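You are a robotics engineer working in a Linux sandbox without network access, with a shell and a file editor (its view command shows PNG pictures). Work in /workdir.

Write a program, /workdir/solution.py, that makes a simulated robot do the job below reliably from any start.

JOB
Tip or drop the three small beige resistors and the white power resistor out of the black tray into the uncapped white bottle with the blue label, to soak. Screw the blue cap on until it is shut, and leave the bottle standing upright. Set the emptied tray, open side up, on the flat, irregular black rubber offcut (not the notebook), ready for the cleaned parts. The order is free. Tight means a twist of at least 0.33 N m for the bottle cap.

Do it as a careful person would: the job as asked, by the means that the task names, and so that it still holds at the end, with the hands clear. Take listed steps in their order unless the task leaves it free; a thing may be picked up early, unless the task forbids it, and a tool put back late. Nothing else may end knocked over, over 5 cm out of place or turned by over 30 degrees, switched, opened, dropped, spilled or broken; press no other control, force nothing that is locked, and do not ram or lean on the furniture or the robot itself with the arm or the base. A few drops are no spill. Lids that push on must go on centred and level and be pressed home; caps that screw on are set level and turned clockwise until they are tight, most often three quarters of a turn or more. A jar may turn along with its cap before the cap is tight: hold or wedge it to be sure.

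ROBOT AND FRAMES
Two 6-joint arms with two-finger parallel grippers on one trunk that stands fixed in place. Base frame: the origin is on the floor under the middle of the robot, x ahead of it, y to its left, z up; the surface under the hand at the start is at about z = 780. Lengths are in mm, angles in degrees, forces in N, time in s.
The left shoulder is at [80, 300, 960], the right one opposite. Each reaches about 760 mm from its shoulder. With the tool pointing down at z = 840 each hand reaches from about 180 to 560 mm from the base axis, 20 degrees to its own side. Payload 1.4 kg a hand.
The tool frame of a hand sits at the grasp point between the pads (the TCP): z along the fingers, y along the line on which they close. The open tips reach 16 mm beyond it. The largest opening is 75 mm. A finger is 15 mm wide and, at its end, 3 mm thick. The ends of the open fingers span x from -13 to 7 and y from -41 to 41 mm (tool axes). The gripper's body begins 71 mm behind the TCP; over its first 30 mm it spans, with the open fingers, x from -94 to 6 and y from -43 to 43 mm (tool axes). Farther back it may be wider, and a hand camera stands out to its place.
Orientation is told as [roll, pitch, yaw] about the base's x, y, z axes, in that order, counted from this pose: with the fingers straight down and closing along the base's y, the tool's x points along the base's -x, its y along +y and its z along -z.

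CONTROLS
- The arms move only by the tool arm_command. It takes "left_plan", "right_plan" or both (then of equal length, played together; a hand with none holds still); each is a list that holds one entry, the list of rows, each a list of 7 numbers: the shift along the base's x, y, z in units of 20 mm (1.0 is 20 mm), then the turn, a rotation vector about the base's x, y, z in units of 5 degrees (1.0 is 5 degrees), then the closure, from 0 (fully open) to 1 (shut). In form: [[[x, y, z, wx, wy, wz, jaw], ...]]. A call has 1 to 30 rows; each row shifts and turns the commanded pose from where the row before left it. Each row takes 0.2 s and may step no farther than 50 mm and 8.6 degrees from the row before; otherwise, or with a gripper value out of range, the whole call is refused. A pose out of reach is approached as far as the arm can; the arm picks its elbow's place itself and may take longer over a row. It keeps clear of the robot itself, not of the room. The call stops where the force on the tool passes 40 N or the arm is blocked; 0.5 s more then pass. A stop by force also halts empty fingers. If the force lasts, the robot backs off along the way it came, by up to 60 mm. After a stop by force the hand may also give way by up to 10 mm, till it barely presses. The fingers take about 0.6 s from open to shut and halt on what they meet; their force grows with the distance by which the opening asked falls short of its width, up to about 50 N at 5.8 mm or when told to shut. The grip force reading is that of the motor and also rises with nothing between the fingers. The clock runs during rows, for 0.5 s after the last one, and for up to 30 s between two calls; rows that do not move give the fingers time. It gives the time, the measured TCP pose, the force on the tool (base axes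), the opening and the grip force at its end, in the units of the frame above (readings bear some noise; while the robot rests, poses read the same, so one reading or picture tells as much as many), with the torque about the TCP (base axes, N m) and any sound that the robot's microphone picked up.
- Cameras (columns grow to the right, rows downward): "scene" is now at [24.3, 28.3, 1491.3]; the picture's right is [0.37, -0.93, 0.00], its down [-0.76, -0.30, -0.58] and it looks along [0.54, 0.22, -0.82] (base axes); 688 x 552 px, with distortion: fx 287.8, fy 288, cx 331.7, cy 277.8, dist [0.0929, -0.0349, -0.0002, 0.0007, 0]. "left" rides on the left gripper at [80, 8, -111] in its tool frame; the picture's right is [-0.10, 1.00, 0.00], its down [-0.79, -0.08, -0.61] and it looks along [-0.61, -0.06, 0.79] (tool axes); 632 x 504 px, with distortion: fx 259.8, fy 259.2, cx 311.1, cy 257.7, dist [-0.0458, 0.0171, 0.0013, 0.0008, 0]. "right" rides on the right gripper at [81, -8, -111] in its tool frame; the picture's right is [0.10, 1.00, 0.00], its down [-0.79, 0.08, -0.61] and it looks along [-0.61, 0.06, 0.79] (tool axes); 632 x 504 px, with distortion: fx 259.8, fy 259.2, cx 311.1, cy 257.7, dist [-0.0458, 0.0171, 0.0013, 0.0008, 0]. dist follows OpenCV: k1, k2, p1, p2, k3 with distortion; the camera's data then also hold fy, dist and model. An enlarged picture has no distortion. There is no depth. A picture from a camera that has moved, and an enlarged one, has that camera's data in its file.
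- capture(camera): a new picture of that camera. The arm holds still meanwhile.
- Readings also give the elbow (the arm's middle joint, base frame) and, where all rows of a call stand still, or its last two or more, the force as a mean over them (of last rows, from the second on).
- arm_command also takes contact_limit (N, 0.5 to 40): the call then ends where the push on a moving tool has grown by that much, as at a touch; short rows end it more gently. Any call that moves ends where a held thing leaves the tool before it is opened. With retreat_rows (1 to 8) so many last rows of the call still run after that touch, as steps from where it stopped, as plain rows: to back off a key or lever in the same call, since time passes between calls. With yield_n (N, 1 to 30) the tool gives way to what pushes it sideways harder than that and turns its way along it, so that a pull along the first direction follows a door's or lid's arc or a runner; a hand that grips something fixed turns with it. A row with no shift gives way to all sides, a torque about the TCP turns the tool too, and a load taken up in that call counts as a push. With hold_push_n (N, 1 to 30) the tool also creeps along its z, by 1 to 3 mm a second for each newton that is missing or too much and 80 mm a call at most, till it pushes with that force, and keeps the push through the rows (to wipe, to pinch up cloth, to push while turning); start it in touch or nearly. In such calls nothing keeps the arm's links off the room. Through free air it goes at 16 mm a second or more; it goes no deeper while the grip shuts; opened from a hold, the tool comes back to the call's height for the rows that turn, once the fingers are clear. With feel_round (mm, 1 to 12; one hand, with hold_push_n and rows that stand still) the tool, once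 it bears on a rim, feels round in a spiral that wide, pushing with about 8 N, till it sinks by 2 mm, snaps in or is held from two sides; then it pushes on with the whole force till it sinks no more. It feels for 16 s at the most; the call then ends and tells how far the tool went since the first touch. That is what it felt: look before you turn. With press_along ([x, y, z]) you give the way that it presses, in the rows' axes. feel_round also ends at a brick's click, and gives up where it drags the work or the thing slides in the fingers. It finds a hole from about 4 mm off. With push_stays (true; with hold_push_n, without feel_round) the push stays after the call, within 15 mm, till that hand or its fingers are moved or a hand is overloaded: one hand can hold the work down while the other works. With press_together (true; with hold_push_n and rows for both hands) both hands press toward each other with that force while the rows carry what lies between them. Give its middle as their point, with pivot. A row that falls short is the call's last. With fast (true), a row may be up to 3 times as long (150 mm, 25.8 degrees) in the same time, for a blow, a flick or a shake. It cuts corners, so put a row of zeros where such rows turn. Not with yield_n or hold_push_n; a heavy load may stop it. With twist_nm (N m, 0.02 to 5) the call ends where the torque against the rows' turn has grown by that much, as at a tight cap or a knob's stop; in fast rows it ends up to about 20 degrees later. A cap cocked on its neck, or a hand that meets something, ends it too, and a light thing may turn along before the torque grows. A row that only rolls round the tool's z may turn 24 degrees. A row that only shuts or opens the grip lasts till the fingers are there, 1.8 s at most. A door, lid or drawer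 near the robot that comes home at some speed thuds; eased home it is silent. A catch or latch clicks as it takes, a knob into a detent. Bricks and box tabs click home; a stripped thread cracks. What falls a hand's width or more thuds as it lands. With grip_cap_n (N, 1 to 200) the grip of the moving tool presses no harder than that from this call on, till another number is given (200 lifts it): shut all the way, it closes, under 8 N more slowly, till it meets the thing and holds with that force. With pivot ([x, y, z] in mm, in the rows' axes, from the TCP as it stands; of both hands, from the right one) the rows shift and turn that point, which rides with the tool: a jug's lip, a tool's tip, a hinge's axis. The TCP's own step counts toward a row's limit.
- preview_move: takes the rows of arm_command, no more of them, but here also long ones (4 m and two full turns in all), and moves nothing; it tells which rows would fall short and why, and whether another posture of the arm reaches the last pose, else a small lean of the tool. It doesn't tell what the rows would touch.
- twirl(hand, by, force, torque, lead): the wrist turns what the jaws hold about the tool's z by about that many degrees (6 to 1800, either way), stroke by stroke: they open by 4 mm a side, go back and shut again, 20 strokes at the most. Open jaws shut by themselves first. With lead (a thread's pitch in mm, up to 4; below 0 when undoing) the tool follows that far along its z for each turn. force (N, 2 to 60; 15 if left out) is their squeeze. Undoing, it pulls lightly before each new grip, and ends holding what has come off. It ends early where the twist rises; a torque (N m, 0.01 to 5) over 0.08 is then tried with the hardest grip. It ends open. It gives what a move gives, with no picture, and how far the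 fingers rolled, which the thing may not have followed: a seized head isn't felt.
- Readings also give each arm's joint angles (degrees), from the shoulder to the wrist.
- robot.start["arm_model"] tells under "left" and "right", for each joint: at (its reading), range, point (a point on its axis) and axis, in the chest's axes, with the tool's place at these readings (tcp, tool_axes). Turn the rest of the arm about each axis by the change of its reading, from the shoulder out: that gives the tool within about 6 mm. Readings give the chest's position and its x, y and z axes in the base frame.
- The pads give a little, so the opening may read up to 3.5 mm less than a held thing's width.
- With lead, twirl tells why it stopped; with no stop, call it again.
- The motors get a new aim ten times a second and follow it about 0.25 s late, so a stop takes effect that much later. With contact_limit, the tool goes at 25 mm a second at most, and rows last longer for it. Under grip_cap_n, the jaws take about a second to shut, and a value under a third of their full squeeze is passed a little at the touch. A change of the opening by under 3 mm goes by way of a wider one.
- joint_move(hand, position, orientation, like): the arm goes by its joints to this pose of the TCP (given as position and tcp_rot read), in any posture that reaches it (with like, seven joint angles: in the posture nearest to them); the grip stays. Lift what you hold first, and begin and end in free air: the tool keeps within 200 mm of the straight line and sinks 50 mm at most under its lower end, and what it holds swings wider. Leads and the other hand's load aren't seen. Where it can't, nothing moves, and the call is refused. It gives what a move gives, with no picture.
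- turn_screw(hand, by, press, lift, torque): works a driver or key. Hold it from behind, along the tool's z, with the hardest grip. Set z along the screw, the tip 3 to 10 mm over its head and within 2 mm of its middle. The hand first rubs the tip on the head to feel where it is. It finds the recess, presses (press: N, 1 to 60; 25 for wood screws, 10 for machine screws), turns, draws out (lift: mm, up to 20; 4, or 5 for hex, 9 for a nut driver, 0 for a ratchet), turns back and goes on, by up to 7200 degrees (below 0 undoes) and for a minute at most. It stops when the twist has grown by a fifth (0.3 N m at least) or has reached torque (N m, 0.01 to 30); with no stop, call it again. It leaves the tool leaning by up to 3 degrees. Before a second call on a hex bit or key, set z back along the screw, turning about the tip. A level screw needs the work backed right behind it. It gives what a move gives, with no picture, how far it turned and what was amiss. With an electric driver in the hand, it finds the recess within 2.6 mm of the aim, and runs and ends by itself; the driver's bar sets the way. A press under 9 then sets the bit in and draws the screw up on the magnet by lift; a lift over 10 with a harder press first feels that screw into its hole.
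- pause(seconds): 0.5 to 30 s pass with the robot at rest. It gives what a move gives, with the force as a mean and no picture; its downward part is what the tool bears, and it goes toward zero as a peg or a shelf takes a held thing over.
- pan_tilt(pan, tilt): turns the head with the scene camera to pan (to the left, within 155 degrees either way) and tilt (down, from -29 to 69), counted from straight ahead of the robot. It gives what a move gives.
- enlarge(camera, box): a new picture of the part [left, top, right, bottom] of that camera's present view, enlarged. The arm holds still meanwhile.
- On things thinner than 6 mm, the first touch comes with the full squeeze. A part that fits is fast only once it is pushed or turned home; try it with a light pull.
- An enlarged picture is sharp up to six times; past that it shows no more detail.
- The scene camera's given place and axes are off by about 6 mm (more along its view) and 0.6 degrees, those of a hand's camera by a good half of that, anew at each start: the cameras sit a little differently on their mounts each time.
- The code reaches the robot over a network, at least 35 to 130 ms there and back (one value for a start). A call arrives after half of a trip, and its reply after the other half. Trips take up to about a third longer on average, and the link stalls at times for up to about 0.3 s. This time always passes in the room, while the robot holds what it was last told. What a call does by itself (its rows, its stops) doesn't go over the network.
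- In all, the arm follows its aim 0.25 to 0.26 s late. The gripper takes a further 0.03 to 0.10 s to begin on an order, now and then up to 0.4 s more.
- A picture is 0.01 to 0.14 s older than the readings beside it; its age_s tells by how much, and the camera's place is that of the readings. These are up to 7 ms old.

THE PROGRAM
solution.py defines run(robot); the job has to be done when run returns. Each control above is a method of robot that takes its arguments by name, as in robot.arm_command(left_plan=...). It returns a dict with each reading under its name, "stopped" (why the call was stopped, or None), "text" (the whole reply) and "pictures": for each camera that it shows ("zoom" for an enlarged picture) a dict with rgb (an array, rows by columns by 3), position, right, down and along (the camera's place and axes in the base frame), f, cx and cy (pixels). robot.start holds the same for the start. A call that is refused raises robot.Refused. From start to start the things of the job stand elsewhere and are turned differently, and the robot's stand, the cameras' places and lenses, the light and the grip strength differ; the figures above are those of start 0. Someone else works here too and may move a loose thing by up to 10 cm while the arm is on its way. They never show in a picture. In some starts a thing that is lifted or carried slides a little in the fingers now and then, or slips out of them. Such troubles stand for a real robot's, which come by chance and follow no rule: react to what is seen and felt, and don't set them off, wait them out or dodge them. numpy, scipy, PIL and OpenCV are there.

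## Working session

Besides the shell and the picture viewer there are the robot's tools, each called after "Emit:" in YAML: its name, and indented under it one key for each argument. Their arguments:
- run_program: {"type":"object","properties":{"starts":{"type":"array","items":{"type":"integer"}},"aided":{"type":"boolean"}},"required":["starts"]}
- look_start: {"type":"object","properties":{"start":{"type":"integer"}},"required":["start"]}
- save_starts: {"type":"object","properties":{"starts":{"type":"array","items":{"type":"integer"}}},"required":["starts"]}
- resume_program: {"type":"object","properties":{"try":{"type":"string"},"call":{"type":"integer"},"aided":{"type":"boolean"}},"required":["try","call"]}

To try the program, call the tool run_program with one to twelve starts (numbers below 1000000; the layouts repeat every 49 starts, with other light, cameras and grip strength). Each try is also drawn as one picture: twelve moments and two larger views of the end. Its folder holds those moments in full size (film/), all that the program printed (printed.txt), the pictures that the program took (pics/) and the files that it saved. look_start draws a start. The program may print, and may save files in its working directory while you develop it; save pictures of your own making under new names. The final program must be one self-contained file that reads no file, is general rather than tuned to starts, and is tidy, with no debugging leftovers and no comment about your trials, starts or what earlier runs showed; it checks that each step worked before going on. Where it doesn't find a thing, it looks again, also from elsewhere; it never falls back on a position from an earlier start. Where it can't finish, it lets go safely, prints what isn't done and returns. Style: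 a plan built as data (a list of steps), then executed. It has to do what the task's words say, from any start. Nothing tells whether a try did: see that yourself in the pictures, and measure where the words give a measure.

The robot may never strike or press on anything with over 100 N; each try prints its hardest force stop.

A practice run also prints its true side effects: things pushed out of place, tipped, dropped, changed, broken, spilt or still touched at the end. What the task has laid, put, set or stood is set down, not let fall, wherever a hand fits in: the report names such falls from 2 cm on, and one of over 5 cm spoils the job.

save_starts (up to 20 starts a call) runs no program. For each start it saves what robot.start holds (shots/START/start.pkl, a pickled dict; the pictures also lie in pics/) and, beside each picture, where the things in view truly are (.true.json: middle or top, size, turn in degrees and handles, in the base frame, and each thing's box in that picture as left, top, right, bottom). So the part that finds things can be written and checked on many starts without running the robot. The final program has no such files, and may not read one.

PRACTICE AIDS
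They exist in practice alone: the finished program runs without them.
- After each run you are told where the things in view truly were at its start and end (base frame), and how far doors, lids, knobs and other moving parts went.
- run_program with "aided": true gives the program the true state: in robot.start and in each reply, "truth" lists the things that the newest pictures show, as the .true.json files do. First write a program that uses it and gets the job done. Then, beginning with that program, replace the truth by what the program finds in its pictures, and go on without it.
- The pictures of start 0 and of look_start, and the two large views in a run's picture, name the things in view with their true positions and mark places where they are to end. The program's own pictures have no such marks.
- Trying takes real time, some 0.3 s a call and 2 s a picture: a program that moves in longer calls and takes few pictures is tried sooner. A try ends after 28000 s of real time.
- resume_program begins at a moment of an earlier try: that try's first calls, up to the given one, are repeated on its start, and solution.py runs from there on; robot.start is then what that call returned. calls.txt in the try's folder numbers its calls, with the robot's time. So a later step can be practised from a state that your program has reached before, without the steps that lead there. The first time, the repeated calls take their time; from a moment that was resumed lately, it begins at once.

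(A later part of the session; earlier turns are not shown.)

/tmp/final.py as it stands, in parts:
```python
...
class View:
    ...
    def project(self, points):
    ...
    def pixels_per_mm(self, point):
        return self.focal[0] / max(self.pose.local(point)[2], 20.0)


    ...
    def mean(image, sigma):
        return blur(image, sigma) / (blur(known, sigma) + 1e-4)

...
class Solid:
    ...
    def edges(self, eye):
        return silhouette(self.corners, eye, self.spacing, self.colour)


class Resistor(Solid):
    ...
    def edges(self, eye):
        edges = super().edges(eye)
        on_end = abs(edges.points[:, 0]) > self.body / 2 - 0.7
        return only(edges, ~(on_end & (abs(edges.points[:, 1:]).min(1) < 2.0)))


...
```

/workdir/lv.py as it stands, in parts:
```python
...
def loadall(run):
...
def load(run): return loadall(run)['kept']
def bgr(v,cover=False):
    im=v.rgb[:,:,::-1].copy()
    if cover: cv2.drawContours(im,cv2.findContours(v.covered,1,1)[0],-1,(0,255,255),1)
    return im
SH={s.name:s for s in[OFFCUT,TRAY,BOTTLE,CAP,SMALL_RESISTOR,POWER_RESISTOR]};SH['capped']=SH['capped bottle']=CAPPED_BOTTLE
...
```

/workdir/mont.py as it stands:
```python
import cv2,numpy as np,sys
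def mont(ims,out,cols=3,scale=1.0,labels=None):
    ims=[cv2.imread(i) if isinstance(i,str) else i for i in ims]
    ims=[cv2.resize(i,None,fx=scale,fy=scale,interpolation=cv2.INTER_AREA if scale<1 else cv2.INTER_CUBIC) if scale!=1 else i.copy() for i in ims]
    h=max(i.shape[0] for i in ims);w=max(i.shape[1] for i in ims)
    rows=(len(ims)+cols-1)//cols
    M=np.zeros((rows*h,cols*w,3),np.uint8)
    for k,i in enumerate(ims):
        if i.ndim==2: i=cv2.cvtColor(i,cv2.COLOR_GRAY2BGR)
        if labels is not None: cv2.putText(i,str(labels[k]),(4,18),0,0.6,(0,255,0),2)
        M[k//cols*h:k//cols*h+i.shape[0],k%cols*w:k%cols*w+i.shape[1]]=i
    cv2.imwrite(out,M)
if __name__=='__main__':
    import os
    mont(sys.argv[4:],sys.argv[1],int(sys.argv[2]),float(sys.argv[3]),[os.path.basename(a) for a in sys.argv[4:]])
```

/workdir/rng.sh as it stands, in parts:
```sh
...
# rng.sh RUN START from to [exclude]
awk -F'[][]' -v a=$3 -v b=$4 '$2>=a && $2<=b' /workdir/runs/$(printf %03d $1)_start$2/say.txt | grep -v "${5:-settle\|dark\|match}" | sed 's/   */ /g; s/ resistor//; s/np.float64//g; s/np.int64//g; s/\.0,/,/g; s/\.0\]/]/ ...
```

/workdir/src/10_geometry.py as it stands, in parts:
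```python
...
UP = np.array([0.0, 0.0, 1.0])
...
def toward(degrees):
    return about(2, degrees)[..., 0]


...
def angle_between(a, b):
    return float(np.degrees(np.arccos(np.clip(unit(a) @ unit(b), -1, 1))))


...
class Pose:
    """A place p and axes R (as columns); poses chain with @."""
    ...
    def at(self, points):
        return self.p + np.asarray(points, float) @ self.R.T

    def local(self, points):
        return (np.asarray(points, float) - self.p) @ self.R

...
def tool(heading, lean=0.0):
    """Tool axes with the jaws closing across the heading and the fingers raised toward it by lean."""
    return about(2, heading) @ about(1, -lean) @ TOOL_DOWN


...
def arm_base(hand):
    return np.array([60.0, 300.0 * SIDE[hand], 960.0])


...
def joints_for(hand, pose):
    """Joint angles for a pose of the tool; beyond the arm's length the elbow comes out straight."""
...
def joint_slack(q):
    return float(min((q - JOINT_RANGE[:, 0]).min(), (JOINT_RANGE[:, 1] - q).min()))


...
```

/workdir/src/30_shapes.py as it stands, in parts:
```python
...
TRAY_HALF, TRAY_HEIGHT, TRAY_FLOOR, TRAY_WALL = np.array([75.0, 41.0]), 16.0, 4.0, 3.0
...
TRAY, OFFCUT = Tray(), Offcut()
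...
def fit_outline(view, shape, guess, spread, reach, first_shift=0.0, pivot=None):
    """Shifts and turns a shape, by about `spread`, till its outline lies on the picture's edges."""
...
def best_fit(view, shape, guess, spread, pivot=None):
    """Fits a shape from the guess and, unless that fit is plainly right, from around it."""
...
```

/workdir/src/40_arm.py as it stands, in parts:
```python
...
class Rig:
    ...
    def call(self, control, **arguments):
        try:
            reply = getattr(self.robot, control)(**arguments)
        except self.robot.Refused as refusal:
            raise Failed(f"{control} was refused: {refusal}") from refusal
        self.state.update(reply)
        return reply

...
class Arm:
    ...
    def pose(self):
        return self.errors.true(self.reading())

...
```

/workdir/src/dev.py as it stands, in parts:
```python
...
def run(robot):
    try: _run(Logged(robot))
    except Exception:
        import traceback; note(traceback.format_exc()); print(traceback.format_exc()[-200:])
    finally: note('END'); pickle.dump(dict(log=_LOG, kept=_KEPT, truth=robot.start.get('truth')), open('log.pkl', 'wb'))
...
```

```bash
cd /workdir; grep "LOOSE\|FAILED\|AGAIN\|CARRY\|PICK\|found tray" runs/026_start363/say.txt | cut -c1-170; echo; awk -F'[][]' '$2>=520 && $2<=700' runs/026_start363/say.txt | grep "  resistor \|examine [rl]" | sed 's/np.float64//; s/z\[[^]]*\]//' | cut -c1-150 | head -50; echo; grep -B5 "FAILED the tray" runs/026_start314/say.txt runs/026_start366/say.txt | cut -c22-200
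```

```text
[56] found tray <[ 224.7 -515.9  780. ] x[0.98, 0.2, 0.0] z[-0.0, -0.0, 1.0]>
[65] found tray <[ 224.7 -515.9  780. ] x[0.98, 0.2, 0.0] z[-0.0, -0.0, 1.0]>
[66] CARRY tray right <[-26.5 -39.5  22. ] x[-1.0, 0.0, 0.0] z[0.0, 0.0, -1.0]> <[ 169.7 -570.9  780. ] x[0.98, 0.2, 0.0] z[-0.0, -0.0, 1.0]>
[128] found tray <[ 169.5 -572.6  779.9] x[0.98, 0.19, 0.0] z[0.0, -0.0, 1.0]>
[173] LOOSE [array([ 175.4, -580.4,  788.9]), array([ 150.7, -584.2,  788.4]), array([ 200. , -575.2,  788.5]), array([ 126.1, -590.1,  788.4])] 0
[175] PICK right 0.0 <[ 2. -0. 13.] x[1.0, -0.0, 0.0] z[0.0, 0.0, -1.0]>
[254] found tray <[ 168.9 -572.8  779.9] x[0.98, 0.19, -0.0] z[0.0, -0.0, 1.0]>
[315] LOOSE [array([ 196. , -574.8,  788.5]), array([ 146.6, -583.5,  788.6])] 1
[317] PICK right 0.0 <[-5.   0.  13.5] x[1.0, -0.0, 0.0] z[0.0, 0.0, -1.0]>
[332] AGAIN [-0.6  0.7 -3.4 -0.2  0.1 -0.1]
[341] AGAIN [-0.6  1.2 -7.7  0.3 -0.2 -0.1]
[353] AGAIN [ 1.6 -2.2 -2.  -0.6 -0.2  0.1]
[353] FAILED the fingers did not get down beside the small resistor
[390] found tray <[ 168.8 -571.8  780. ] x[0.98, 0.19, -0.0] z[0.0, -0.0, 1.0]>
[435] LOOSE [array([ 198.6, -570.5,  788.4]), array([ 151.1, -586.6,  788.5])] 1
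[437] PICK right 0.0 <[-5.   0.  13.5] x[1.0, -0.0, 0.0] z[0.0, 0.0, -1.0]>
[517] found tray <[ 168.3 -571.9  779.9] x[0.98, 0.19, -0.0] z[0.0, -0.0, 1.0]>
[518] LOOSE [array([ 197.4, -567.7,  788.3])] 2
[520] PICK right 0.0 <[-5.   0.  13.5] x[1.0, -0.0, 0.0] z[0.0, 0.0, -1.0]>
[533] AGAIN [ 0.7  1.5 -5.4  0.4 -0.3 -0. ]
[542] AGAIN [ 0.5 -0.8 -4.1 -0.4 -0.4 -0.1]
[624] found tray <[ 170.1 -571.1  779.7] x[0.98, 0.19, -0.0] z[0.0, -0.01, 1.0]>
[752] LOOSE [] 3
[941] found tray <[ 169.9 -571.2  779.7] x[0.98, 0.19, -0.0] z[0.0, -0.0, 1.0]>
[945] CARRY tray right <[ -2.5 -39.5  22. ] x[-1.0, 0.0, 0.0] z[0.0, 0.0, -1.0]> <[ 302.9 -322.1  783.5] x[0.71, -0.7, 0.0] z[0.0, 0.0, 1.0]>
[980] found tray <[ 303.4 -316.7  786.7] x[0.72, -0.69, 0.06] z[-0.02, 0.06, 1.0]>

[525]    examine right small resistor [-0.2  1.7  0.1 -0.   0.1 -2.8] 0.86
[530]    examine right small resistor [-0.2 -0.4  0.1 -0.   0.1  0.1] 0.77
[538]    examine right small resistor [ 0.4  0.6  0.1 -0.   0.1 -0.1] 0.75
[547]    examine right small resistor [-0.8  0.   0.2 -0.   0.2  0.8] 0.64
[603]    examine right tray [0. 0. 0. 0. 0. 0.] 0.0
[604]    examine right tray [ 9.9  1.6  0.2 -0.  -0.1 -1.5] 0.46
[605]    examine right tray [-3.5 -0.9 -0.1 -0.  -0.1 -1.5] 0.32
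[606]    examine right tray [-5.7 -2.1 -0.4 -0.2  0.1 -2.1] 0.41
[607]    examine right tray [ 8.3  5.2  0.5 -0.2  0.1  0.7] 0.09
[608]    examine right tray [ 3.9 -2.2  0.1 -0.1 -0.   0.5] 0.06
[612]    examine right tray [0. 0. 0. 0. 0. 0.] 0.0
[613]    examine right tray [-3.7  0.1  0.  -0.1 -0.2 -1.7] 0.35
[614]    examine right tray [-5.9 -2.7 -0.3 -0.2  0.2 -1.1] 0.14
[615]    examine right tray [-1.7 -5.4 -0.2  0.   0.  -1.2] 0.28
[616]    examine right tray [-2.  -3.  -0.7 -0.6  0.4 -2.6] 0.34
[617]    examine right tray [ 8.5  9.3  0.3 -0.   0.  -1.8] 0.22
[618]    examine right tray [-1.  -0.7 -0.1 -0.2 -0.2  2.4] 0.15
[619]    examine right tray [-2.   3.6  0.5  0.1 -1.   0.4] 0.17
[623]    examine right tray [ 1.8  0.8 -0.1  0.   0.   0. ] 1.0
[625]    resistor power resistor 0.97 Fit(pose=<[ 102.7 -570.   789. ] x[-0.2, 0.98, -0.0] >, support=(0.043478260869565216))
[625]    resistor small resistor 1.0 Fit(pose=<[ 103.6 -553.   788.6] x[0.97, 0.23, -0.0] >, support=(0.04285714285714286))
[625]    resistor small resistor 1.0 Fit(pose=<[ 100.3 -568.6  788.5] x[-0.19, 0.98, 0.0] >, support=0.0)
[625]    resistor small resistor 1.0 Fit(pose=<[ 110.8 -588.4  788.4] x[-0.99, 0.15, 0.0] >, support=(0.3088235294117647))
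[625]    resistor small resistor 1.0 Fit(pose=<[ 111.5 -568.4  788.4] x[-0.19, 0.98, 0.0] >, support=0.0)
[625]    resistor small resistor 0.99 Fit(pose=<[ 134.4 -590.5  788.3] x[-1.0, -0.02, 0.0] >, support=(0.3188405797101449))
[625]    resistor small resistor 1.0 Fit(pose=<[ 121.4 -552.   788.5] x[-0.2, 0.98, 0.0] >, support=(0.06666666666666667))
[625]    resistor small resistor 1.0 Fit(pose=<[ 135.3 -544.4  788.5] x[0.98, 0.19, 0.0] >, support=0.0)
[625]    resistor small resistor 1.0 Fit(pose=<[ 164.8 -551.9  788.3] x[-0.64, 0.77, -0.0] >, support=(0.45901639344262296))
[628]    resistor power resistor 0.97 Fit(pose=<[ 102.6 -569.9  789. ] x[-0.2, 0.98, -0.0] >, support=(0.05217391304347826))
[628]    resistor small resistor 1.0 Fit(pose=<[ 103.7 -552.9  788.6] x[0.97, 0.23, -0.0] >, support=(0.04285714285714286))
[628]    resistor small resistor 1.0 Fit(pose=<[ 100.3 -568.6  788.5] x[-0.19, 0.98, 0.0] >, support=0.0)
[628]    resistor small resistor 1.0 Fit(pose=<[ 110.8 -588.3  788.4] x[-0.99, 0.17, -0.0] >, support=(0.2463768115942029))
[628]    resistor small resistor 1.0 Fit(pose=<[ 111.5 -568.4  788.4] x[-0.19, 0.98, 0.0] >, support=0.0)
[628]    resistor small resistor 0.99 Fit(pose=<[ 134.  -594.7  788.3] x[-0.99, 0.14, 0.0] >, support=(0.4264705882352941))
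[628]    resistor small resistor 1.0 Fit(pose=<[ 121.4 -551.8  788.5] x[-0.2, 0.98, 0.0] >, support=(0.06666666666666667))
[628]    resistor small resistor 1.0 Fit(pose=<[ 135.3 -544.4  788.5] x[0.98, 0.19, 0.0] >, support=0.0)
[628]    resistor small resistor 0.98 Fit(pose=<[ 167.5 -555.   788.3] x[-0.6, 0.8, 0.0] >, support=(0.45))
[632]    examine right tray [0. 0. 0. 0. 0. 0.] 0.0
[633]    examine right tray [ 1.9  6.2  0.1  0.  -0.  -1.4] 0.43
[634]    examine right tray [-4.1 -0.9  0.   0.  -0.1 -1.5] 0.33
[635]    examine right tray [-4.9  1.3 -0.1  0.1 -0.1 -1.6] 0.34
[636]    examine right tray [ 8.8  6.9  0.7 -0.  -0.3  1.3] 0.06
[637]    examine right tray [ 4.7 -1.6  0.2 -0.1  0.   1.7] 0.06
[641]    examine right tray [0. 0. 0. 0. 0. 0.] 0.0
[642]    examine right tray [-4.1 -0.2  0.1 -0.  -0.1 -1.6] 0.34
[643]    examine right tray [-6.1 -2.9 -0.4 -0.3  0.3 -1. ] 0.14
[644]    examine right tray [-4.4 -3.4 -0.  -0.  -0.1 -1.7] 0.3
[645]    examine right tray [-1.8 -3.8 -0.7 -0.8  0.4 -1.9] 0.36
[646]    examine right tray [ 9.8  9.5  0.3  0.   0.  -1.8] 0.23
[647]    examine right tray [-2.2 -1.1 -0.1  0.1 -0.1  3.7] 0.15

.txt-[66] CARRY tray right <[-26.5 -39.5  22. ] x[-1.0, 0.0, 0.0] z[0.0, 0.0, -1.0]> <[ 189.1 -551.   779.8] x[0.98, 0.19, 0.0] z[-0.0, -0.01, 1.0]>
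.txt-[67]    route right 0 -3.0 [-52.6  19.4 113.   50.6  92.8 -65.4]
.txt-[70]    match 0.72 [0, 0, 0]
.txt-[70]    fix right [-1.5 -4.2  2.   0.5 -0.   0.2]
.txt-[71]    examine right tray [ 0.5  0.5 -0.2  0.   0.1  0.4] 0.63
.txt:[71] FAILED the tray is no longer seen where it was

.txt-[781] CARRY tray right <[  2.5 -39.5  22. ] x[1.0, -0.0, 0.0] z[0.0, 0.0, -1.0]> <[ 305.  -265.9  783.4] x[-0.69, 0.72, 0.0] z[0.0, 0.0, 1.0]>
.txt-[782]    route right 0 -3.0 [-54.8  24.  107.8  52.   96.1  17.2]
.txt-[785]    match 0.75 [0, 0, 0]
.txt-[785]    fix right [ 0.5 -0.7  0.6 -0.1  0.1 -0.1]
.txt-[786]    examine right tray [ 0.7  0.3 -0.2 -0.2 -0.2  0.2] 0.59
.txt:[786] FAILED the tray is no longer seen where it was

.txt-[824] CARRY tray right <[  2.5 -39.5  22. ] x[1.0, -0.0, 0.0] z[0.0, 0.0, -1.0]> <[ 305.  -265.9  783.4] x[-0.69, 0.72, 0.0] z[0.0, 0.0, 1.0]>
.txt-[825]    route right 0 -3.0 [-54.8  24.  107.8  52.   96.1  17.2]
.txt-[828]    match 0.75 [0, 0, 0]
.txt-[828]    fix right [ 0.1 -0.1  0.5 -0.1  0.2 -0.1]
.txt-[829]    examine right tray [ 0.6  0.3 -0.1 -0.1 -0.1  0.2] 0.62
.txt:[829] FAILED the tray is no longer seen where it was
```

```bash
cd /workdir && cat > pv.py <<'EOF'
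"""pv.py OUT COLS run.start:call[:name] ..."""
from lv import *
ims=[];C={}
for a in sys.argv[3:]:
    r,c,*n=a.split(':')
    if r not in C: C[r]=load(r)
    for l in C[r]:
        if l['call']==int(c) and 'view' in l and (not n or l['name']==n[0]):
            v=l['view']; im=bgr(v,True)
            if 'fit' in l:
                sh=SH[l.get('shape',l['name'])]; P=l['fit']
                for p in v.project(P.at(sh.edges(P.local(v.pose.p)).points)): cv2.circle(im,tuple(np.rint(p.clip(-9999,9999)).astype(int).tolist()),1,(0,0,255),-1)
            im=cv2.resize(im,(500,400)); cv2.putText(im,a+' '+l['name'],(5,15),0,.5,(0,255,0),1); ims.append(im); break
n=int(sys.argv[2]); ims+=[ims[0]*0]*(-len(ims)%n)
cv2.imwrite(sys.argv[1],np.vstack([np.hstack(ims[i:i+n]) for i in range(0,len(ims),n)]))
EOF
python pv.py v/a.png 3 26.363:624 26.363:602 26.363:611 26.363:622 26.363:173 26.363:315 26.363:435 26.314:71 26.366:786; awk -F'[][]' '$2==315 || $2==173' runs/026_start363/say.txt | sed 's/np.float64//; s/z\[[^]]*\]//' | cut -c1-150
```

```text
[173] LOOSE [array([ 175.4, -580.4,  788.9]), array([ 150.7, -584.2,  788.4]), array([ 200. , -575.2,  788.5]), array([ 126.1, -590.1,  788.4])] 0
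[173] 09:13:18 72 ACT drop the resistors into the bottle
[315] LOOSE [array([ 196. , -574.8,  788.5]), array([ 146.6, -583.5,  788.6])] 1
[315] 09:17:53 139 ACT drop the resistors into the bottle
```

View /workdir/v/a.png

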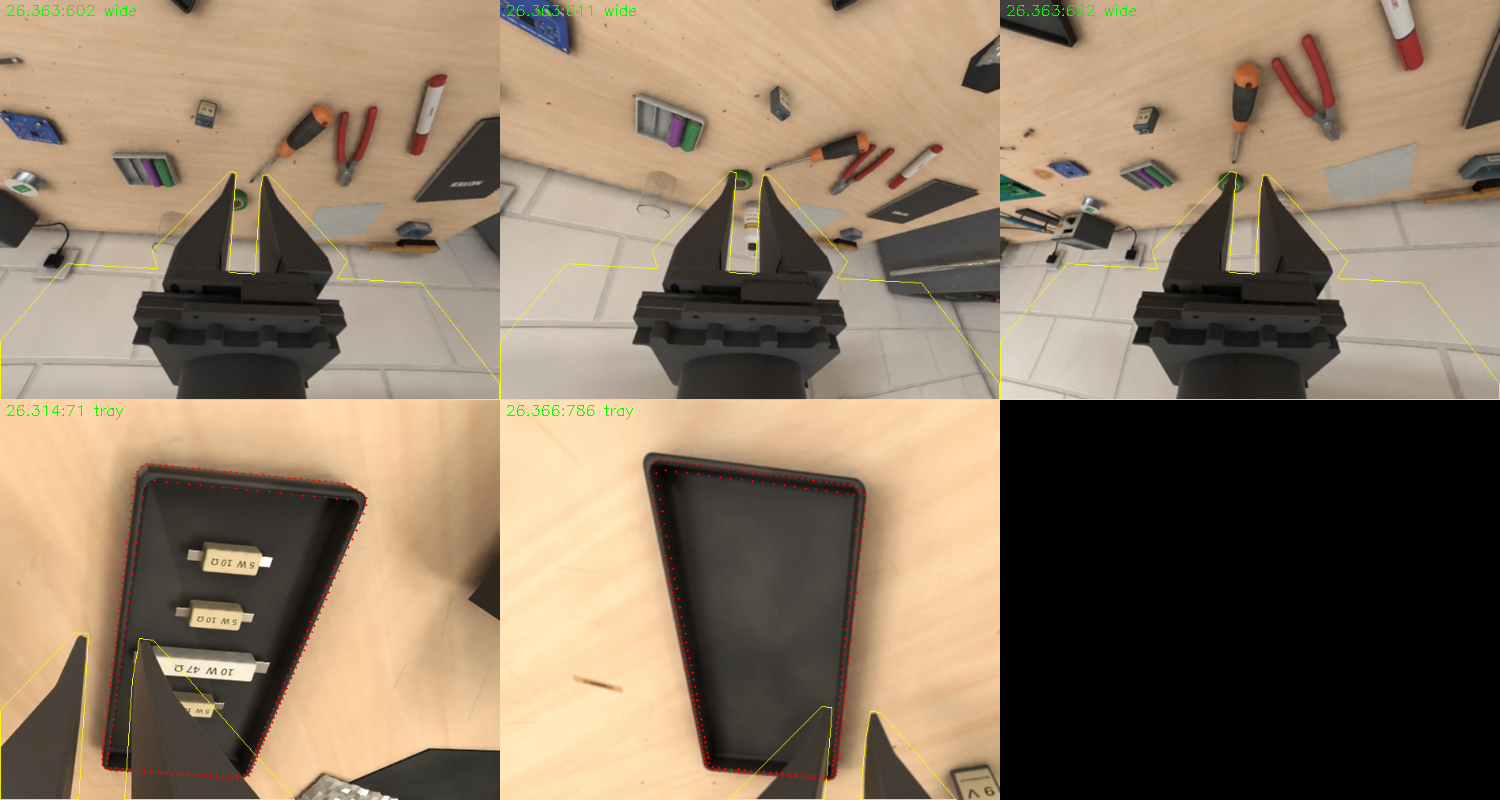

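```bash
cd /workdir && sed -n 165,217p src/30_shapes.py; sed -n 200,266p src/20_bench.py; cat > t42.py <<'EOF'
from lv import *
import glob
from multiprocessing import Pool
np.set_printoptions(precision=1)
def job(d):
    tag=d.split('/')[1]; run,st=int(tag[:3]),int(tag.split('start')[1])
    L=load(f'{run}.{st}'); out=[]
    S=[l for l in L if l['name']=='tray' and l.get('camera')=='scene']
    m=[l for l in L if l['name']=='scene']
    first=max([l for l in S if l['view'].pose.p[2]==S[0]['view'].pose.p[2]],key=lambda l:l['support'])
    out.append(f"{first['fit'].p[:2].round()} he {first['fit'].p[2]-780:5.1f} s{first['support']:.2f} |")
    for l in [l for l in L if l['name']=='tray' and l.get('camera') in('left','right') and l['support']>0.5 and l['view'].pose.p[2]<1000][:2]:
        f=best_fit(l['view'],TRAY,l['fit'],[5,5,5,1.5,1.5,3])
        out.append(f"s{l['support']:.2f}->{f.support:.2f} dz {f.pose.p[2]-780:4.1f} t{angle_between(f.pose.R[:,2],UP):.1f};")
    return tag[1:3]+'.'+tag[9:]+' '+' '.join(out)
ds=sorted(sum([glob.glob(f'runs/{r:03d}_*') for r in map(int,sys.argv[1:])],[]))
with Pool(4) as p:
    for o in p.imap(job,ds): print(o)
EOF
python t42.py 21 22 23 25 26
```

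```text
def find_edges(view, image, edges, pose, reach):
    """Seeks each sample's edge across the outline; gives normals, found pixels and their strength."""
    pixels, ahead, inside = (view.project(pose.at(edges.points + 0.2 * way))
                             for way in (0, edges.tangents, edges.inward))
    along = unit(ahead - pixels)
    normals = along[:, ::-1] * [1, -1]
    normals *= np.where((normals * (inside - pixels)).sum(1, keepdims=True) < 0, -1, 1)
    span = max(reach * view.pixels_per_mm(pose.p), 2.5)
    steps = 0.5 * np.arange(-int(2 * span) - 2, int(2 * span) + 3)
    across = pixels[:, None] + steps[:, None] * normals[:, None]
    profile = np.mean([pick(image, across + aside * along[:, None]) for aside in (-2, 0, 2)], 0)
    rise, steps = profile[:, 4:] - profile[:, :-4], steps[2:-2]
    contrast = np.where(edges.colour.any(1)[:, None], np.einsum("nsc,nc->ns", rise, edges.colour),
                        np.linalg.norm(rise, axis=-1)).clip(0)
    peak = np.pad((contrast[:, 1:-1] >= contrast[:, 2:]) & (contrast[:, 1:-1] > contrast[:, :-2]), ((0, 0), (1, 1)))
    best = (peak * np.sqrt(contrast) * np.exp(-0.5 * (steps / span) ** 2)).argmax(1).clip(1, len(steps) - 2)
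    before, at, after = (contrast[np.arange(len(best)), best + k] for k in (-1, 0, 1))
    offset = steps[best] + 0.25 * np.clip((after - before) / np.maximum(2 * at - before - after, 1e-3), -2, 2)
    return normals, pixels + normals * offset[:, None], at * peak[np.arange(len(best)), best]


def fit_outline(view, shape, guess, spread, reach, first_shift=0.0, pivot=None):
    """Shifts and turns a shape, by about `spread`, till its outline lies on the picture's edges."""
    image, scale, spread = blur(view.rgb, 0.8), view.pixels_per_mm(guess.p), np.array(spread, float)
    state, support = first_shift / np.maximum(spread, 1e-6), 0.0
    hinge = Pose(guess.p if pivot is None else pivot)

    def posed(u):
        return hinge.moved(*np.split(u * spread, 2)) @ hinge.inverse() @ guess

    expected = view.sees(guess.at(shape.edges(guess.local(view.pose.p)).points)).mean()
    for span in np.geomspace(reach, 1.0, 6):
        pose = posed(state)
        whole = shape.edges(pose.local(view.pose.p))
        edges = only(whole, view.sees(pose.at(whole.points)))
        if len(edges.points) < max(12, 0.2 * len(whole.points)):
            return Fit(pose, 0.0)
        normals, found, strength = find_edges(view, image, edges, pose, span)
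        trust = np.clip((strength - 4) / 20, 0, 1)

        def miss(u):
            return ((view.project(posed(u).at(edges.points)) - found) * normals).sum(1)

        for tolerance in np.maximum(np.array([0.8, 0.4, 0.2]) * span * scale, 0.7):
            off = miss(state)
            slope = np.array([miss(state + 0.01 * step) - off for step in np.eye(6)]).T / 0.01
            weighted = slope.T * trust / (1 + (off / tolerance) ** 2) ** 2 / (4 + tolerance ** 2)
            state = state - np.linalg.solve(weighted @ slope + np.eye(6), weighted @ off + state)
        on_edge = (strength > 7) & (abs(miss(state)) < max(1.0, 0.45 * scale))
        support = on_edge.sum() / max(len(on_edge), 0.9 * expected * len(whole.points))
    fit_outline.last = edges, normals, found, strength, miss(state)  #DEV
    return Fit(posed(state), support - 0.01 * max(state[:3] @ state[:3] - 4, 0))

        rgb = view.sample(grid, cv2.GaussianBlur(view.rgb, (0, 0), 0.6))
        return grain_of(rgb, wood_mask(rgb, valid), 0.8)

    def rough_fix(self, view, grid, reach):
        """Seeks patches of grain in the map and takes the camera pose that most of them agree on."""
        half = 24
        grain, known = self.grain_in(view, grid)
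        mapped = self.window(self.grain, grid[0, 0] - reach, np.array(grid.shape[:2]) + 2 * reach)
        spots, scores = [], []
        for i in range(half, grid.shape[0] - half, 30):
            for j in range(half, grid.shape[1] - half, 30):
                patch = np.s_[i - half:i + half, j - half:j + half]
                if known[patch].mean() > 0.5:
                    around = mapped[i - half:i + half + 2 * reach, j - half:j + half + 2 * reach]
                    score = cv2.matchTemplate(around, grain[patch], cv2.TM_CCORR) / max((grain[patch] ** 2).sum(), 500)
                    if score.max() > 0.25:
                        spots.append(grid[i, j])
                        scores.append(score)
        if len(spots) < 6:
            return None
        peaks = np.array([np.unravel_index(score.argmax(), score.shape) for score in scores]) - reach
        slides = slide_jacobian(view, np.array(spots))
        draws = np.random.default_rng(0).integers(len(spots), size=(1500, 4))
        a, b = slides[draws].reshape(-1, 8, 6), peaks[draws].reshape(-1, 8, 1)
        prior = np.diag(np.repeat([8.0, 2.0], 3) ** -2)
        guesses = np.linalg.solve(a.transpose(0, 2, 1) @ a + prior, a.transpose(0, 2, 1) @ b)[..., 0]
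        at = np.clip(np.rint(np.einsum("nij,gj->gni", slides, guesses)).astype(int) + reach, 0, 2 * reach)
        lenient = np.array([cv2.dilate(score, disc(1)) for score in scores]).clip(0) ** 2
        best = guesses[lenient[np.arange(len(spots)), at[..., 0], at[..., 1]].sum(1).argmax()]
        return view.placed(view.pose.moved(best[:3], best[3:]))

    def fine_fix(self, view, grid):
        """Lays all the grain in view onto the map; gives the view so placed and how well it matches."""
        mapped, has = (self.window(layer, grid[0, 0], grid.shape) for layer in (self.grain, self.known))
        layers = np.dstack([mapped, *np.gradient(mapped), has])
        for _ in range(4):
            grain, known = self.grain_in(view, grid)
            at = 2 * np.argwhere((known * has)[::2, ::2] > 0)
            if len(at) < 2000:
                return view, 0.0
            at = at[::len(at) // 15000 + 1]
            seen, slides = grain[at[:, 0], at[:, 1]], slide_jacobian(view, grid[at[:, 0], at[:, 1]])
            change = np.zeros(6)
            for _ in range(8):
                got = pick(layers, (at + slides @ change)[None, :, ::-1])[0]
                slope = np.einsum("ni,nij->nj", got[:, 1:3], slides) * (got[:, 3:] > 0.99)
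                change += 1.4 * np.linalg.solve(slope.T @ slope + np.eye(6), slope.T @ (seen - got[:, 0]))
            view = view.placed(view.pose.moved(change[:3], change[3:]))
            if abs(slides @ change).max() < 1.0:
                break
        return view, float(seen @ got[:, 0] / (np.linalg.norm(seen) * np.linalg.norm(got[:, 0]) + 1e-6))

    def fix(self, view, reach, swings):
        """The view at its true pose, or None where its grain isn't found in the map."""
        ahead = view.pose.R @ unit([0, -0.35, 1])
        middle = view.pose.p + ahead * min(300, (BENCH_Z - view.pose.p[2]) / min(ahead[2], -0.1))
        grid = level_grid(np.rint(middle) - 230, (460, 460), BENCH_Z)
        for swing in swings:
            rough = self.rough_fix(view.placed(view.pose.moved(0, swing)), grid, reach)
            if rough is not None:
                fine, match = self.fine_fix(rough, grid)
                note("   match", round(match, 2), swing)
                if match > 0.4:
                    return fine
        return None


21.66 [ 510. -241.] he  -8.8 s0.95 | s0.89->0.93 dz  0.4 t0.5; s0.89->0.91 dz  0.3 t0.4;
21.67 [ 526. -253.] he  -4.1 s0.91 | s0.87->0.86 dz -0.0 t0.2; s0.91->0.92 dz -0.0 t0.2;
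21.68 [ 279. -380.] he   2.9 s0.95 | s0.88->0.90 dz  0.1 t0.3; s0.82->0.84 dz -0.3 t0.1;
21.70 [ 562. -247.] he  -2.1 s0.88 | s0.84->0.85 dz  1.5 t0.2; s0.90->0.92 dz  1.2 t0.3;
21.71 [ 555. -168.] he  -7.9 s0.86 | s0.91->0.92 dz -0.8 t0.2; s0.96->0.98 dz -0.4 t0.2;
21.74 [ 510. -206.] he   8.5 s0.96 | s0.90->0.92 dz  0.4 t0.5; s0.89->0.91 dz  0.3 t0.5;
21.76 [ 436. -259.] he  -1.2 s0.86 | s0.67->0.82 dz -0.2 t1.6; s0.61->0.71 dz -0.3 t0.5;
21.77 [ 438. -107.] he   5.4 s0.93 | s0.65->0.73 dz  0.6 t0.4; s0.66->0.73 dz  0.4 t0.2;
21.78 [ 492. -175.] he   2.5 s0.93 | s0.93->0.93 dz  0.1 t0.7; s0.94->0.95 dz  0.2 t0.5;
21.81 [ 515. -282.] he  -7.9 s0.96 | s0.92->0.93 dz -0.3 t0.3; s0.92->0.92 dz -0.2 t0.4;
21.85 [ 466. -200.] he   0.5 s0.95 | s0.86->0.86 dz  0.3 t0.1; s0.82->0.90 dz  0.2 t0.1;
21.86 [ 452. -159.] he  11.4 s0.86 | s0.80->0.88 dz -0.1 t0.8; s0.76->0.82 dz  0.9 t2.0;
22.102 [ 542. -142.] he  10.1 s0.92 | s0.96->0.95 dz  0.4 t0.2; s0.97->0.97 dz  0.4 t0.2;
22.103 [ 509. -185.] he   5.5 s0.94 | s0.93->0.93 dz  0.3 t0.4; s0.93->0.92 dz  0.2 t0.4;
22.104 [ 511. -173.] he -15.1 s0.90 | s0.83->0.85 dz -1.0 t0.2; s0.84->0.85 dz -0.8 t0.2;
22.118 [ 200. -520.] he   1.8 s0.86 | s0.78->0.77 dz -1.2 t0.9; s0.72->0.76 dz -1.5 t1.2;
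22.121 [ 236. -460.] he  -0.1 s0.97 | s0.77->0.79 dz  0.1 t0.3; s0.73->0.73 dz -0.0 t0.3;
22.122 [572. -86.] he -15.1 s0.98 | s0.84->0.84 dz  0.1 t0.2; s0.81->0.81 dz  0.1 t0.1;
22.129 [ 549. -143.] he   5.0 s0.86 | s0.92->0.92 dz -0.1 t0.2; s0.95->0.94 dz -0.0 t0.2;
22.131 [400.  -9.] he  -6.7 s0.87 | s0.85->0.86 dz -0.1 t0.3; s0.84->0.82 dz -0.0 t0.5;
22.132 [ 428. -130.] he  -0.8 s0.85 | s0.80->0.78 dz -0.9 t0.4; s0.71->0.71 dz -0.8 t0.1;
22.133 [ 508. -171.] he  -4.4 s0.94 | s0.97->0.97 dz -0.3 t0.6; s0.96->0.96 dz -0.4 t0.4;
22.136 [ 476. -248.] he  -8.4 s0.93 | s0.72->0.75 dz -1.5 t2.1; s0.76->0.83 dz -0.2 t1.1;
22.99 [ 377. -426.] he  -5.6 s0.95 | s0.90->0.91 dz -0.1 t0.4; s0.88->0.88 dz -0.4 t0.3;
23.147 [ 514. -110.] he  -1.4 s0.94 | s0.88->0.89 dz -0.2 t0.3; s0.89->0.90 dz -0.1 t0.2;
23.148 [ 384. -425.] he   9.3 s0.91 | s0.88->0.92 dz  0.5 t0.2; s0.86->0.88 dz  0.4 t0.2;
23.150 [ 604. -189.] he  -4.3 s0.93 | s0.93->0.93 dz  0.7 t0.2; s0.87->0.91 dz  0.7 t0.2;
23.154 [ 546. -181.] he  -0.6 s0.95 | s0.69->0.68 dz -0.3 t0.3; s0.73->0.73 dz -0.2 t0.2;
23.157 [ 240. -386.] he  -8.6 s0.89 | s0.84->0.90 dz -1.2 t1.1; s0.77->0.76 dz -0.9 t0.4;
23.159 [ 486. -354.] he   0.7 s0.86 | s0.78->0.80 dz  0.1 t0.7; s0.71->0.70 dz -0.0 t0.4;
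23.161 [624. -90.] he  -0.8 s0.99 | s0.88->0.88 dz  0.6 t0.4; s0.69->0.69 dz  0.4 t0.3;
23.166 [ 287. -377.] he   6.3 s0.89 | s0.85->0.92 dz  0.4 t0.5; s0.87->0.87 dz -0.2 t0.2;
23.173 [ 600. -177.] he -14.3 s0.85 | s0.85->0.85 dz -0.8 t0.2; s0.86->0.86 dz -0.5 t0.2;
23.177 [ 530. -132.] he  -1.6 s0.91 | s0.69->0.69 dz  0.4 t0.3; s0.80->0.80 dz  0.3 t0.2;
23.178 [ 545. -147.] he   1.5 s0.90 | s0.89->0.89 dz -0.5 t0.1; s0.97->0.90 dz -0.1 t0.3;
23.181 [ 442. -126.] he  -5.3 s0.87 | s0.74->0.72 dz  1.8 t1.5; s0.66->0.65 dz -1.2 t0.1;
25.205 [ 511. -347.] he  -7.1 s0.97 | s0.72->0.73 dz  0.4 t0.3; s0.70->0.70 dz  0.3 t0.1;
25.207 [ 406. -119.] he   7.5 s0.83 | s0.68->0.71 dz -0.4 t0.7; s0.65->0.67 dz -0.4 t0.4;
25.217 [ 540. -244.] he  -3.2 s0.93 | s0.90->0.91 dz  0.1 t0.3; s0.90->0.90 dz -0.1 t0.6;
25.246 [ 378. -422.] he  -6.4 s1.00 | s0.87->0.88 dz -0.5 t0.3; s0.82->0.82 dz -0.5 t0.3;
25.249 [ 531. -151.] he   1.3 s0.89 | s0.95->0.95 dz  0.1 t0.3; s0.97->0.96 dz  0.1 t0.3;
25.250 [ 500. -167.] he  11.9 s0.98 | s0.86->0.86 dz -0.0 t0.2; s0.86->0.84 dz -0.0 t0.6;
25.251 [ 525. -168.] he  -5.6 s0.90 | s0.83->0.82 dz  0.8 t0.2; s0.93->0.93 dz  0.7 t0.2;
25.262 [ 504. -237.] he   3.8 s0.97 | s0.88->0.90 dz  0.3 t0.2; s0.89->0.92 dz  0.2 t0.2;
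25.265 [ 220. -532.] he  -4.9 s0.72 | s0.79->0.87 dz  0.7 t0.9; s0.76->0.75 dz  0.5 t0.5;
25.268 [ 222. -466.] he  -7.4 s1.00 | s0.80->0.83 dz  0.4 t0.4; s0.85->0.85 dz  0.1 t0.3;
25.272 [ 432. -265.] he   4.0 s0.88 | s0.82->0.82 dz -0.1 t0.6; s0.75->0.75 dz -0.0 t0.3;
25.283 [ 471. -244.] he  -3.5 s0.93 | s0.74->0.75 dz -1.0 t1.2; s0.66->0.66 dz -0.4 t0.5;
26.265 [ 220. -532.] he  -5.3 s0.72 | s0.74->0.82 dz  0.7 t0.6; s0.71->0.72 dz  0.5 t0.3;
26.268 [ 222. -466.] he  -7.6 s1.00 | s0.80->0.79 dz  0.4 t0.4; s0.82->0.83 dz  0.2 t0.3;
26.314 [ 224. -526.] he -10.6 s0.86 | s0.63->0.74 dz -3.0 t2.1; s0.85->0.82 dz -2.6 t1.9;
26.317 [ 235. -463.] he  -2.3 s0.99 | s0.74->0.76 dz -0.0 t0.1; s0.77->0.77 dz -0.1 t0.2;
26.363 [ 225. -516.] he  -2.0 s0.78 | s0.82->0.82 dz -0.7 t0.7; s0.70->0.70 dz -0.5 t0.1;
26.366 [ 229. -470.] he  -1.5 s0.98 | s0.76->0.76 dz  0.3 t0.3; s0.73->0.74 dz  0.1 t0.4;
```

```bash
cd /workdir && awk -F'[][]' '$2>=317 && $2<=353' runs/026_start363/say.txt | grep -v match | sed 's/np.float64//; s/z\[[^]]*\]//' | cut -c1-150; python - <<'EOF'
from lv import *
D=loadall('26.363')
for i in range(322,343):
    n,kw,r=D['log'][i-1]
    if n=='arm_command': print(i,r['right_position'],r['right_contact_force'],r['right_joint angles'])
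    elif n=='enlarge': print('   ',[(t['name'][:7],t['centre']) for t in r.get('truth',[]) if 'resistor' in t['name'] or 'screw tray' in t['name']])
EOF
python pv.py v/a.png 3 26.363:322 26.363:326 26.363:327 26.363:336 26.363:337 26.363:338 26.363:530 26.363:547
```

```text
[317]    examine scene bottle [-5.8 -1.5  9.6  0.1 -0.4  0. ] 0.91
[317] found bottle <[443.2 -72.5 780. ] x[1.0, 0.0, 0.0] >
[317] PICK right 0.0 <[-5.   0.  13.5] x[1.0, -0.0, 0.0] >
[318]    route right 0 -3.0 [-65.1  27.3 102.9  52.5  92.3  11.7]
[321]    fix right [-0.  -0.4  3.   0.1  0.6 -0.5]
[322]    examine right small resistor [ 2.6  4.6  0.1 -0.   0.1 -1. ] 0.76
[323]    go [ 0.4  1.4 -0.8  0.4 -0.1 -0.2]
[323]    settle [ 0.4  1.4 -0.8  0.4 -0.1 -0.2]
[325]    fix right [-1.1  2.3  1.4  0.1  0.3 -0.5]
[326]    examine right small resistor [-0.7  2.4  0.1 -0.   0.1 -0.1] 0.69
[326]    settle [ 0.8  1.6 -1.3  0.3 -0.2  0.1]
[327]    settle [-0.3 -0.1 -0.2 -0.2  0.1  0.3]
[328]    go [-0.6  0.8 -3.5 -0.1  0.2  0. ]
[328]    settle [-0.6  0.8 -4.5 -0.1  0.2  0. ]
[329]    settle [-0.7  0.8 -4.2 -0.1  0.1  0. ]
[330]    settle [-0.6  0.8 -4.  -0.1 -0.  -0.1]
[331]    settle [-0.7  0.8 -3.7 -0.   0.   0. ]
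[332]    settle [-0.6  0.7 -3.4 -0.2  0.1 -0.1]
[332] AGAIN [-0.6  0.7 -3.4 -0.2  0.1 -0.1]
[333]    go [ 0.8 -2.5  4.5 -0.7 -0.2 -0.2]
[333]    settle [ 0.8 -2.5  4.5 -0.7 -0.2 -0.2]
[334]    settle [-1.1  1.6 -1.9  0.4  0.2 -0.3]
[335]    settle [-0.8  0.9 -1.3  0.2  0.2 -0.3]
[337]    fix right [-0.8  3.1  3.5 -0.2  1.  -0.8]
[338]    examine right small resistor [-0.7  1.8  0.1 -0.   0.1 -0.9] 0.67
[338]    settle [-0.8 -0.5 -4.6  0.4 -0.7 -0.4]
[339]    settle [-0.6  1.6 -1.2  0.4 -0.2 -0.3]
[340]    settle [-0.6 -0.5  0.3 -0.2 -0.4 -0.1]
[341]    go [-0.6  1.2 -6.7  0.3 -0.2 -0.1]
[341] AGAIN [-0.6  1.2 -7.7  0.3 -0.2 -0.1]
[342]    go [ 0.1 -0.2  5.3  0.3 -0.1 -0.1]
[342]    settle [ 0.1 -0.2  5.3  0.3 -0.1 -0.1]
[343]    settle [ 0.4 -1.2  0.5  0.3 -0.1  0. ]
[345]    fix right [ 1.8 -4.4 -5.2  0.5 -1.2  1.6]
[346]    examine right small resistor [-1.   1.3  0.1 -0.   0.2  3. ] 0.73
[346]    settle [-2.1  4.6  5.9 -0.3  1.2  1.4]
[347]    settle [-0.5  3.1 -0.7 -0.1  0.4  0.5]
[348]    settle [-1.4  0.5 -1.  -0.7  0.3  0. ]
[349]    go [ 1.6 -2.7 -1.4 -0.9 -0.1 -0.3]
[349]    settle [ 1.6 -2.7 -2.4 -0.9 -0.1 -0.3]
[350]    settle [ 1.7 -2.4 -2.3 -0.7 -0.2 -0.2]
[351]    settle [ 1.5 -2.3 -2.1 -0.6 -0.3  0. ]
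[352]    settle [ 1.6 -2.2 -2.  -0.7 -0.2  0. ]
[353]    settle [ 1.6 -2.2 -2.  -0.6 -0.2  0.1]
[353] AGAIN [ 1.6 -2.2 -2.  -0.6 -0.2  0.1]
[353] FAILED the fingers did not get down beside the small resistor
    [('small r', [120.0, -590.0, 788.0]), ('small r', [145.0, -585.0, 788.0]), ('small r', [194.0, -576.0, 788.0]), ('screw t', [164.0, -580.0, 788.0])]
323 [195.9, -578.8, 813.0] [0.3, 0.7, 3.8] [-64.7, 29.7, 0.0, 107.2, 45.3, 92.0, 12.5]
    [('small r', [120.0, -590.0, 788.0]), ('small r', [145.0, -585.0, 788.0]), ('small r', [194.0, -576.0, 788.0]), ('screw t', [164.0, -580.0, 788.0])]
327 [197.0, -577.2, 811.0] [-1.2, 0.2, 2.5] [-64.6, 30.0, 0.0, 107.3, 45.1, 91.6, 12.6]
328 [197.3, -578.1, 801.2] [0.2, -0.4, 4.0] [-64.6, 31.2, 0.0, 107.9, 43.1, 91.5, 12.3]
329 [197.4, -578.1, 800.9] [-0.8, -0.2, 6.3] [-64.6, 31.3, 0.0, 107.9, 43.1, 91.6, 12.4]
330 [197.3, -578.1, 800.7] [-1.8, 2.2, 7.7] [-64.5, 31.5, 0.0, 107.7, 43.3, 91.7, 12.4]
331 [197.4, -578.1, 800.4] [1.7, -2.9, 10.2] [-64.5, 31.4, 0.0, 107.8, 43.1, 91.7, 12.4]
332 [197.3, -578.0, 800.1] [1.4, -1.3, 12.8] [-64.6, 31.4, 0.0, 107.8, 43.1, 91.6, 12.3]
333 [195.9, -574.8, 806.3] [0.2, -0.6, -1.5] [-64.5, 30.6, 0.0, 107.7, 44.7, 91.7, 12.2]
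334 [197.9, -578.9, 812.7] [0.7, -3.1, -4.0] [-64.5, 29.6, 0.0, 107.3, 44.9, 91.7, 12.3]
335 [197.6, -578.2, 812.1] [-1.2, 0.0, 1.2] [-64.5, 29.7, 0.0, 107.3, 45.0, 91.7, 12.2]
    [('small r', [120.0, -590.0, 788.0]), ('small r', [145.0, -584.0, 788.0]), ('small r', [194.0, -575.0, 788.0]), ('screw t', [164.0, -579.0, 788.0])]
339 [197.5, -580.1, 808.6] [0.7, 1.7, 0.7] [-64.8, 30.2, 0.0, 107.4, 44.2, 91.3, 12.0]
340 [197.4, -578.0, 807.1] [-1.9, 3.4, 2.2] [-64.8, 30.6, 0.0, 107.3, 44.5, 91.2, 12.2]
341 [197.5, -579.7, 801.0] [1.2, -0.3, 5.6] [-64.9, 31.2, 0.0, 107.9, 42.8, 91.2, 12.2]
342 [196.8, -578.3, 802.0] [0.9, -0.1, -2.5] [-64.9, 30.8, 0.0, 108.2, 42.9, 91.2, 12.1]
```

View /workdir/v/a.png

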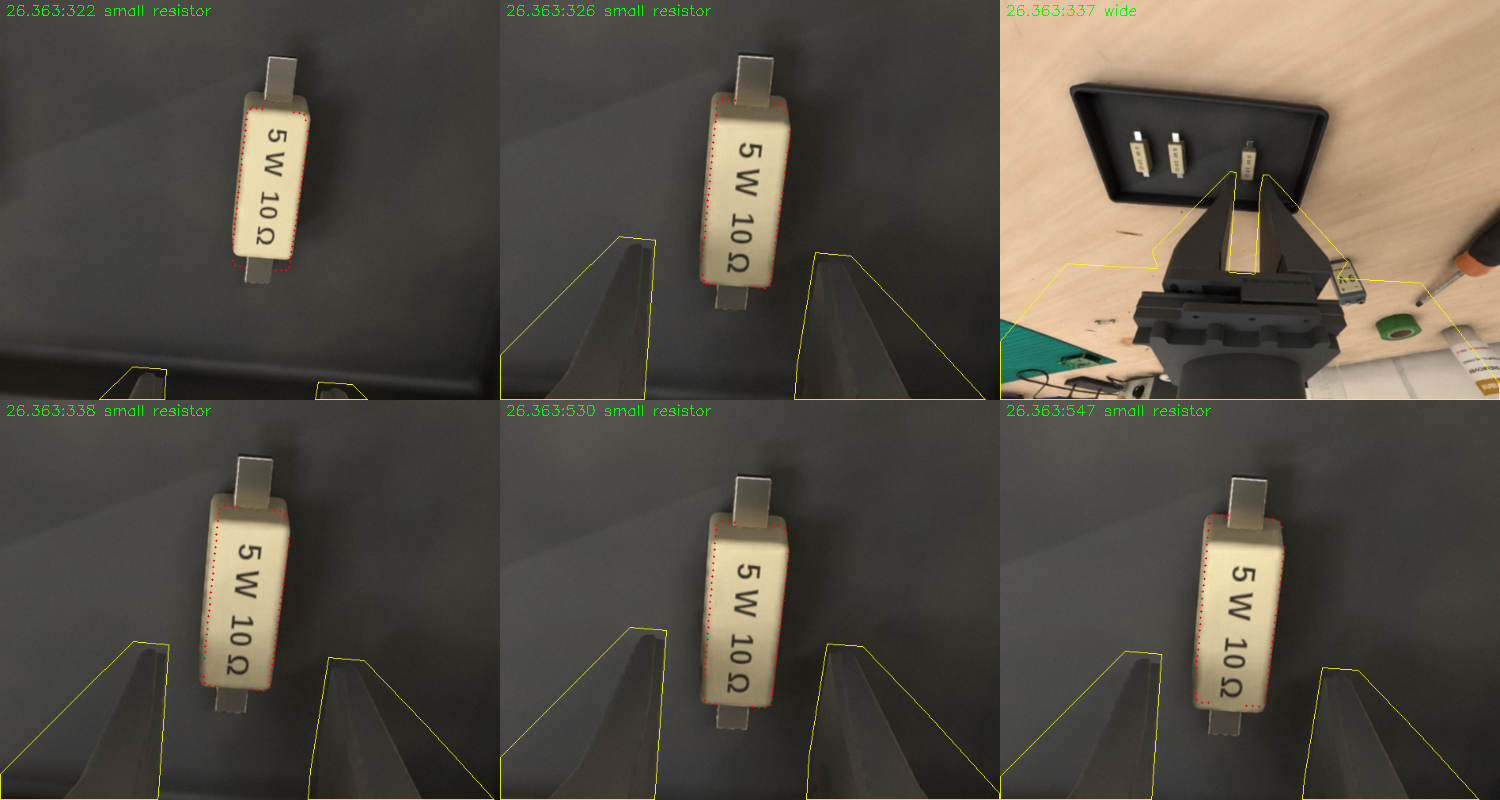

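```bash
cd /workdir && sed -n 50,76p src/30_shapes.py; python - <<'EOF'
from lv import *
print(arm_base('right'))
for z in (960,980,1000):
    print(z,[round(joint_slack(joints_for('right',Pose(np.r_[(arm_base('right')+r*toward(-70))[:2],z],tool(-70,l))))) for l in (0,10) for r in (160,200,250,300,350,400,450,500)])
# what is unsupported in close tray views
for r in ('21.76','21.77','25.207','25.283','23.154'):
    L=load(r)
    for l in [l for l in L if l['name']=='tray' and l.get('camera') in('left','right')][:2]:
        f=fit_outline(l['view'],TRAY,l['fit'],[4,4,.5,.4,.4,5],1.5); e,n,fo,st,mi=fit_outline.last
        rim=abs(e.points[:,2]-(TRAY_HEIGHT-0.4))<0.01; ok=(st>7)&(abs(mi)<max(1,0.45*l['view'].pixels_per_mm(l['fit'].p)))
        print(r,round(f.support,2),'outer',ok[~rim].mean().round(2),'rim',ok[rim].mean().round(2),'rim strong',(st[rim]>7).mean().round(2))
EOF
```

```text
def within(points, corners, eye, margin=0.0):
    """Which points lie inside the outline of a convex solid, as the eye sees them."""
    hull = cv2.convexHull(flatten(corners, corners, eye))
    return np.array([cv2.pointPolygonTest(hull, at, True) > -margin for at in flatten(points, corners, eye).tolist()])


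def only(edges, chosen):
    return Edges(*(column[chosen] for column in edges))


def joined(parts):
    return Edges(*(np.vstack(columns) for columns in zip(*parts)))


class Solid:
    """A convex thing; its origin is the middle of its foot unless told otherwise."""

    def __init__(self, name, corners, spacing, colour, least_support, is_round=False):
        self.name, self.corners, self.spacing, self.colour = name, np.vstack(corners), spacing, colour
        self.least_support, self.is_round = least_support, is_round

    def edges(self, eye):
        return silhouette(self.corners, eye, self.spacing, self.colour)


[  60. -300.  960.]
960 [15, 17, 17, 15, 10, 2, -15, -13, 21, 24, 26, 26, 23, 18, 9, -8]
980 [11, 12, 12, 10, 6, -4, -17, -15, 16, 20, 22, 21, 19, 14, 2, -8]
1000 [6, 8, 8, 6, 1, -11, -19, -16, 12, 15, 17, 17, 14, 8, -12, -9]
21.76 0.72 outer 0.95 rim 0.36 rim strong 0.84
21.76 0.69 outer 0.86 rim 0.42 rim strong 0.69
21.77 0.72 outer 0.99 rim 0.33 rim strong 0.77
21.77 0.73 outer 0.98 rim 0.38 rim strong 0.69
25.207 0.68 outer 0.93 rim 0.31 rim strong 0.61
25.207 0.65 outer 0.91 rim 0.27 rim strong 0.46
25.283 0.72 outer 1.0 rim 0.29 rim strong 0.55
25.283 0.67 outer 0.99 rim 0.18 rim strong 0.46
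23.154 0.69 outer 0.9 rim 0.4 rim strong 0.5
23.154 0.72 outer 0.86 rim 0.53 rim strong 0.63
```

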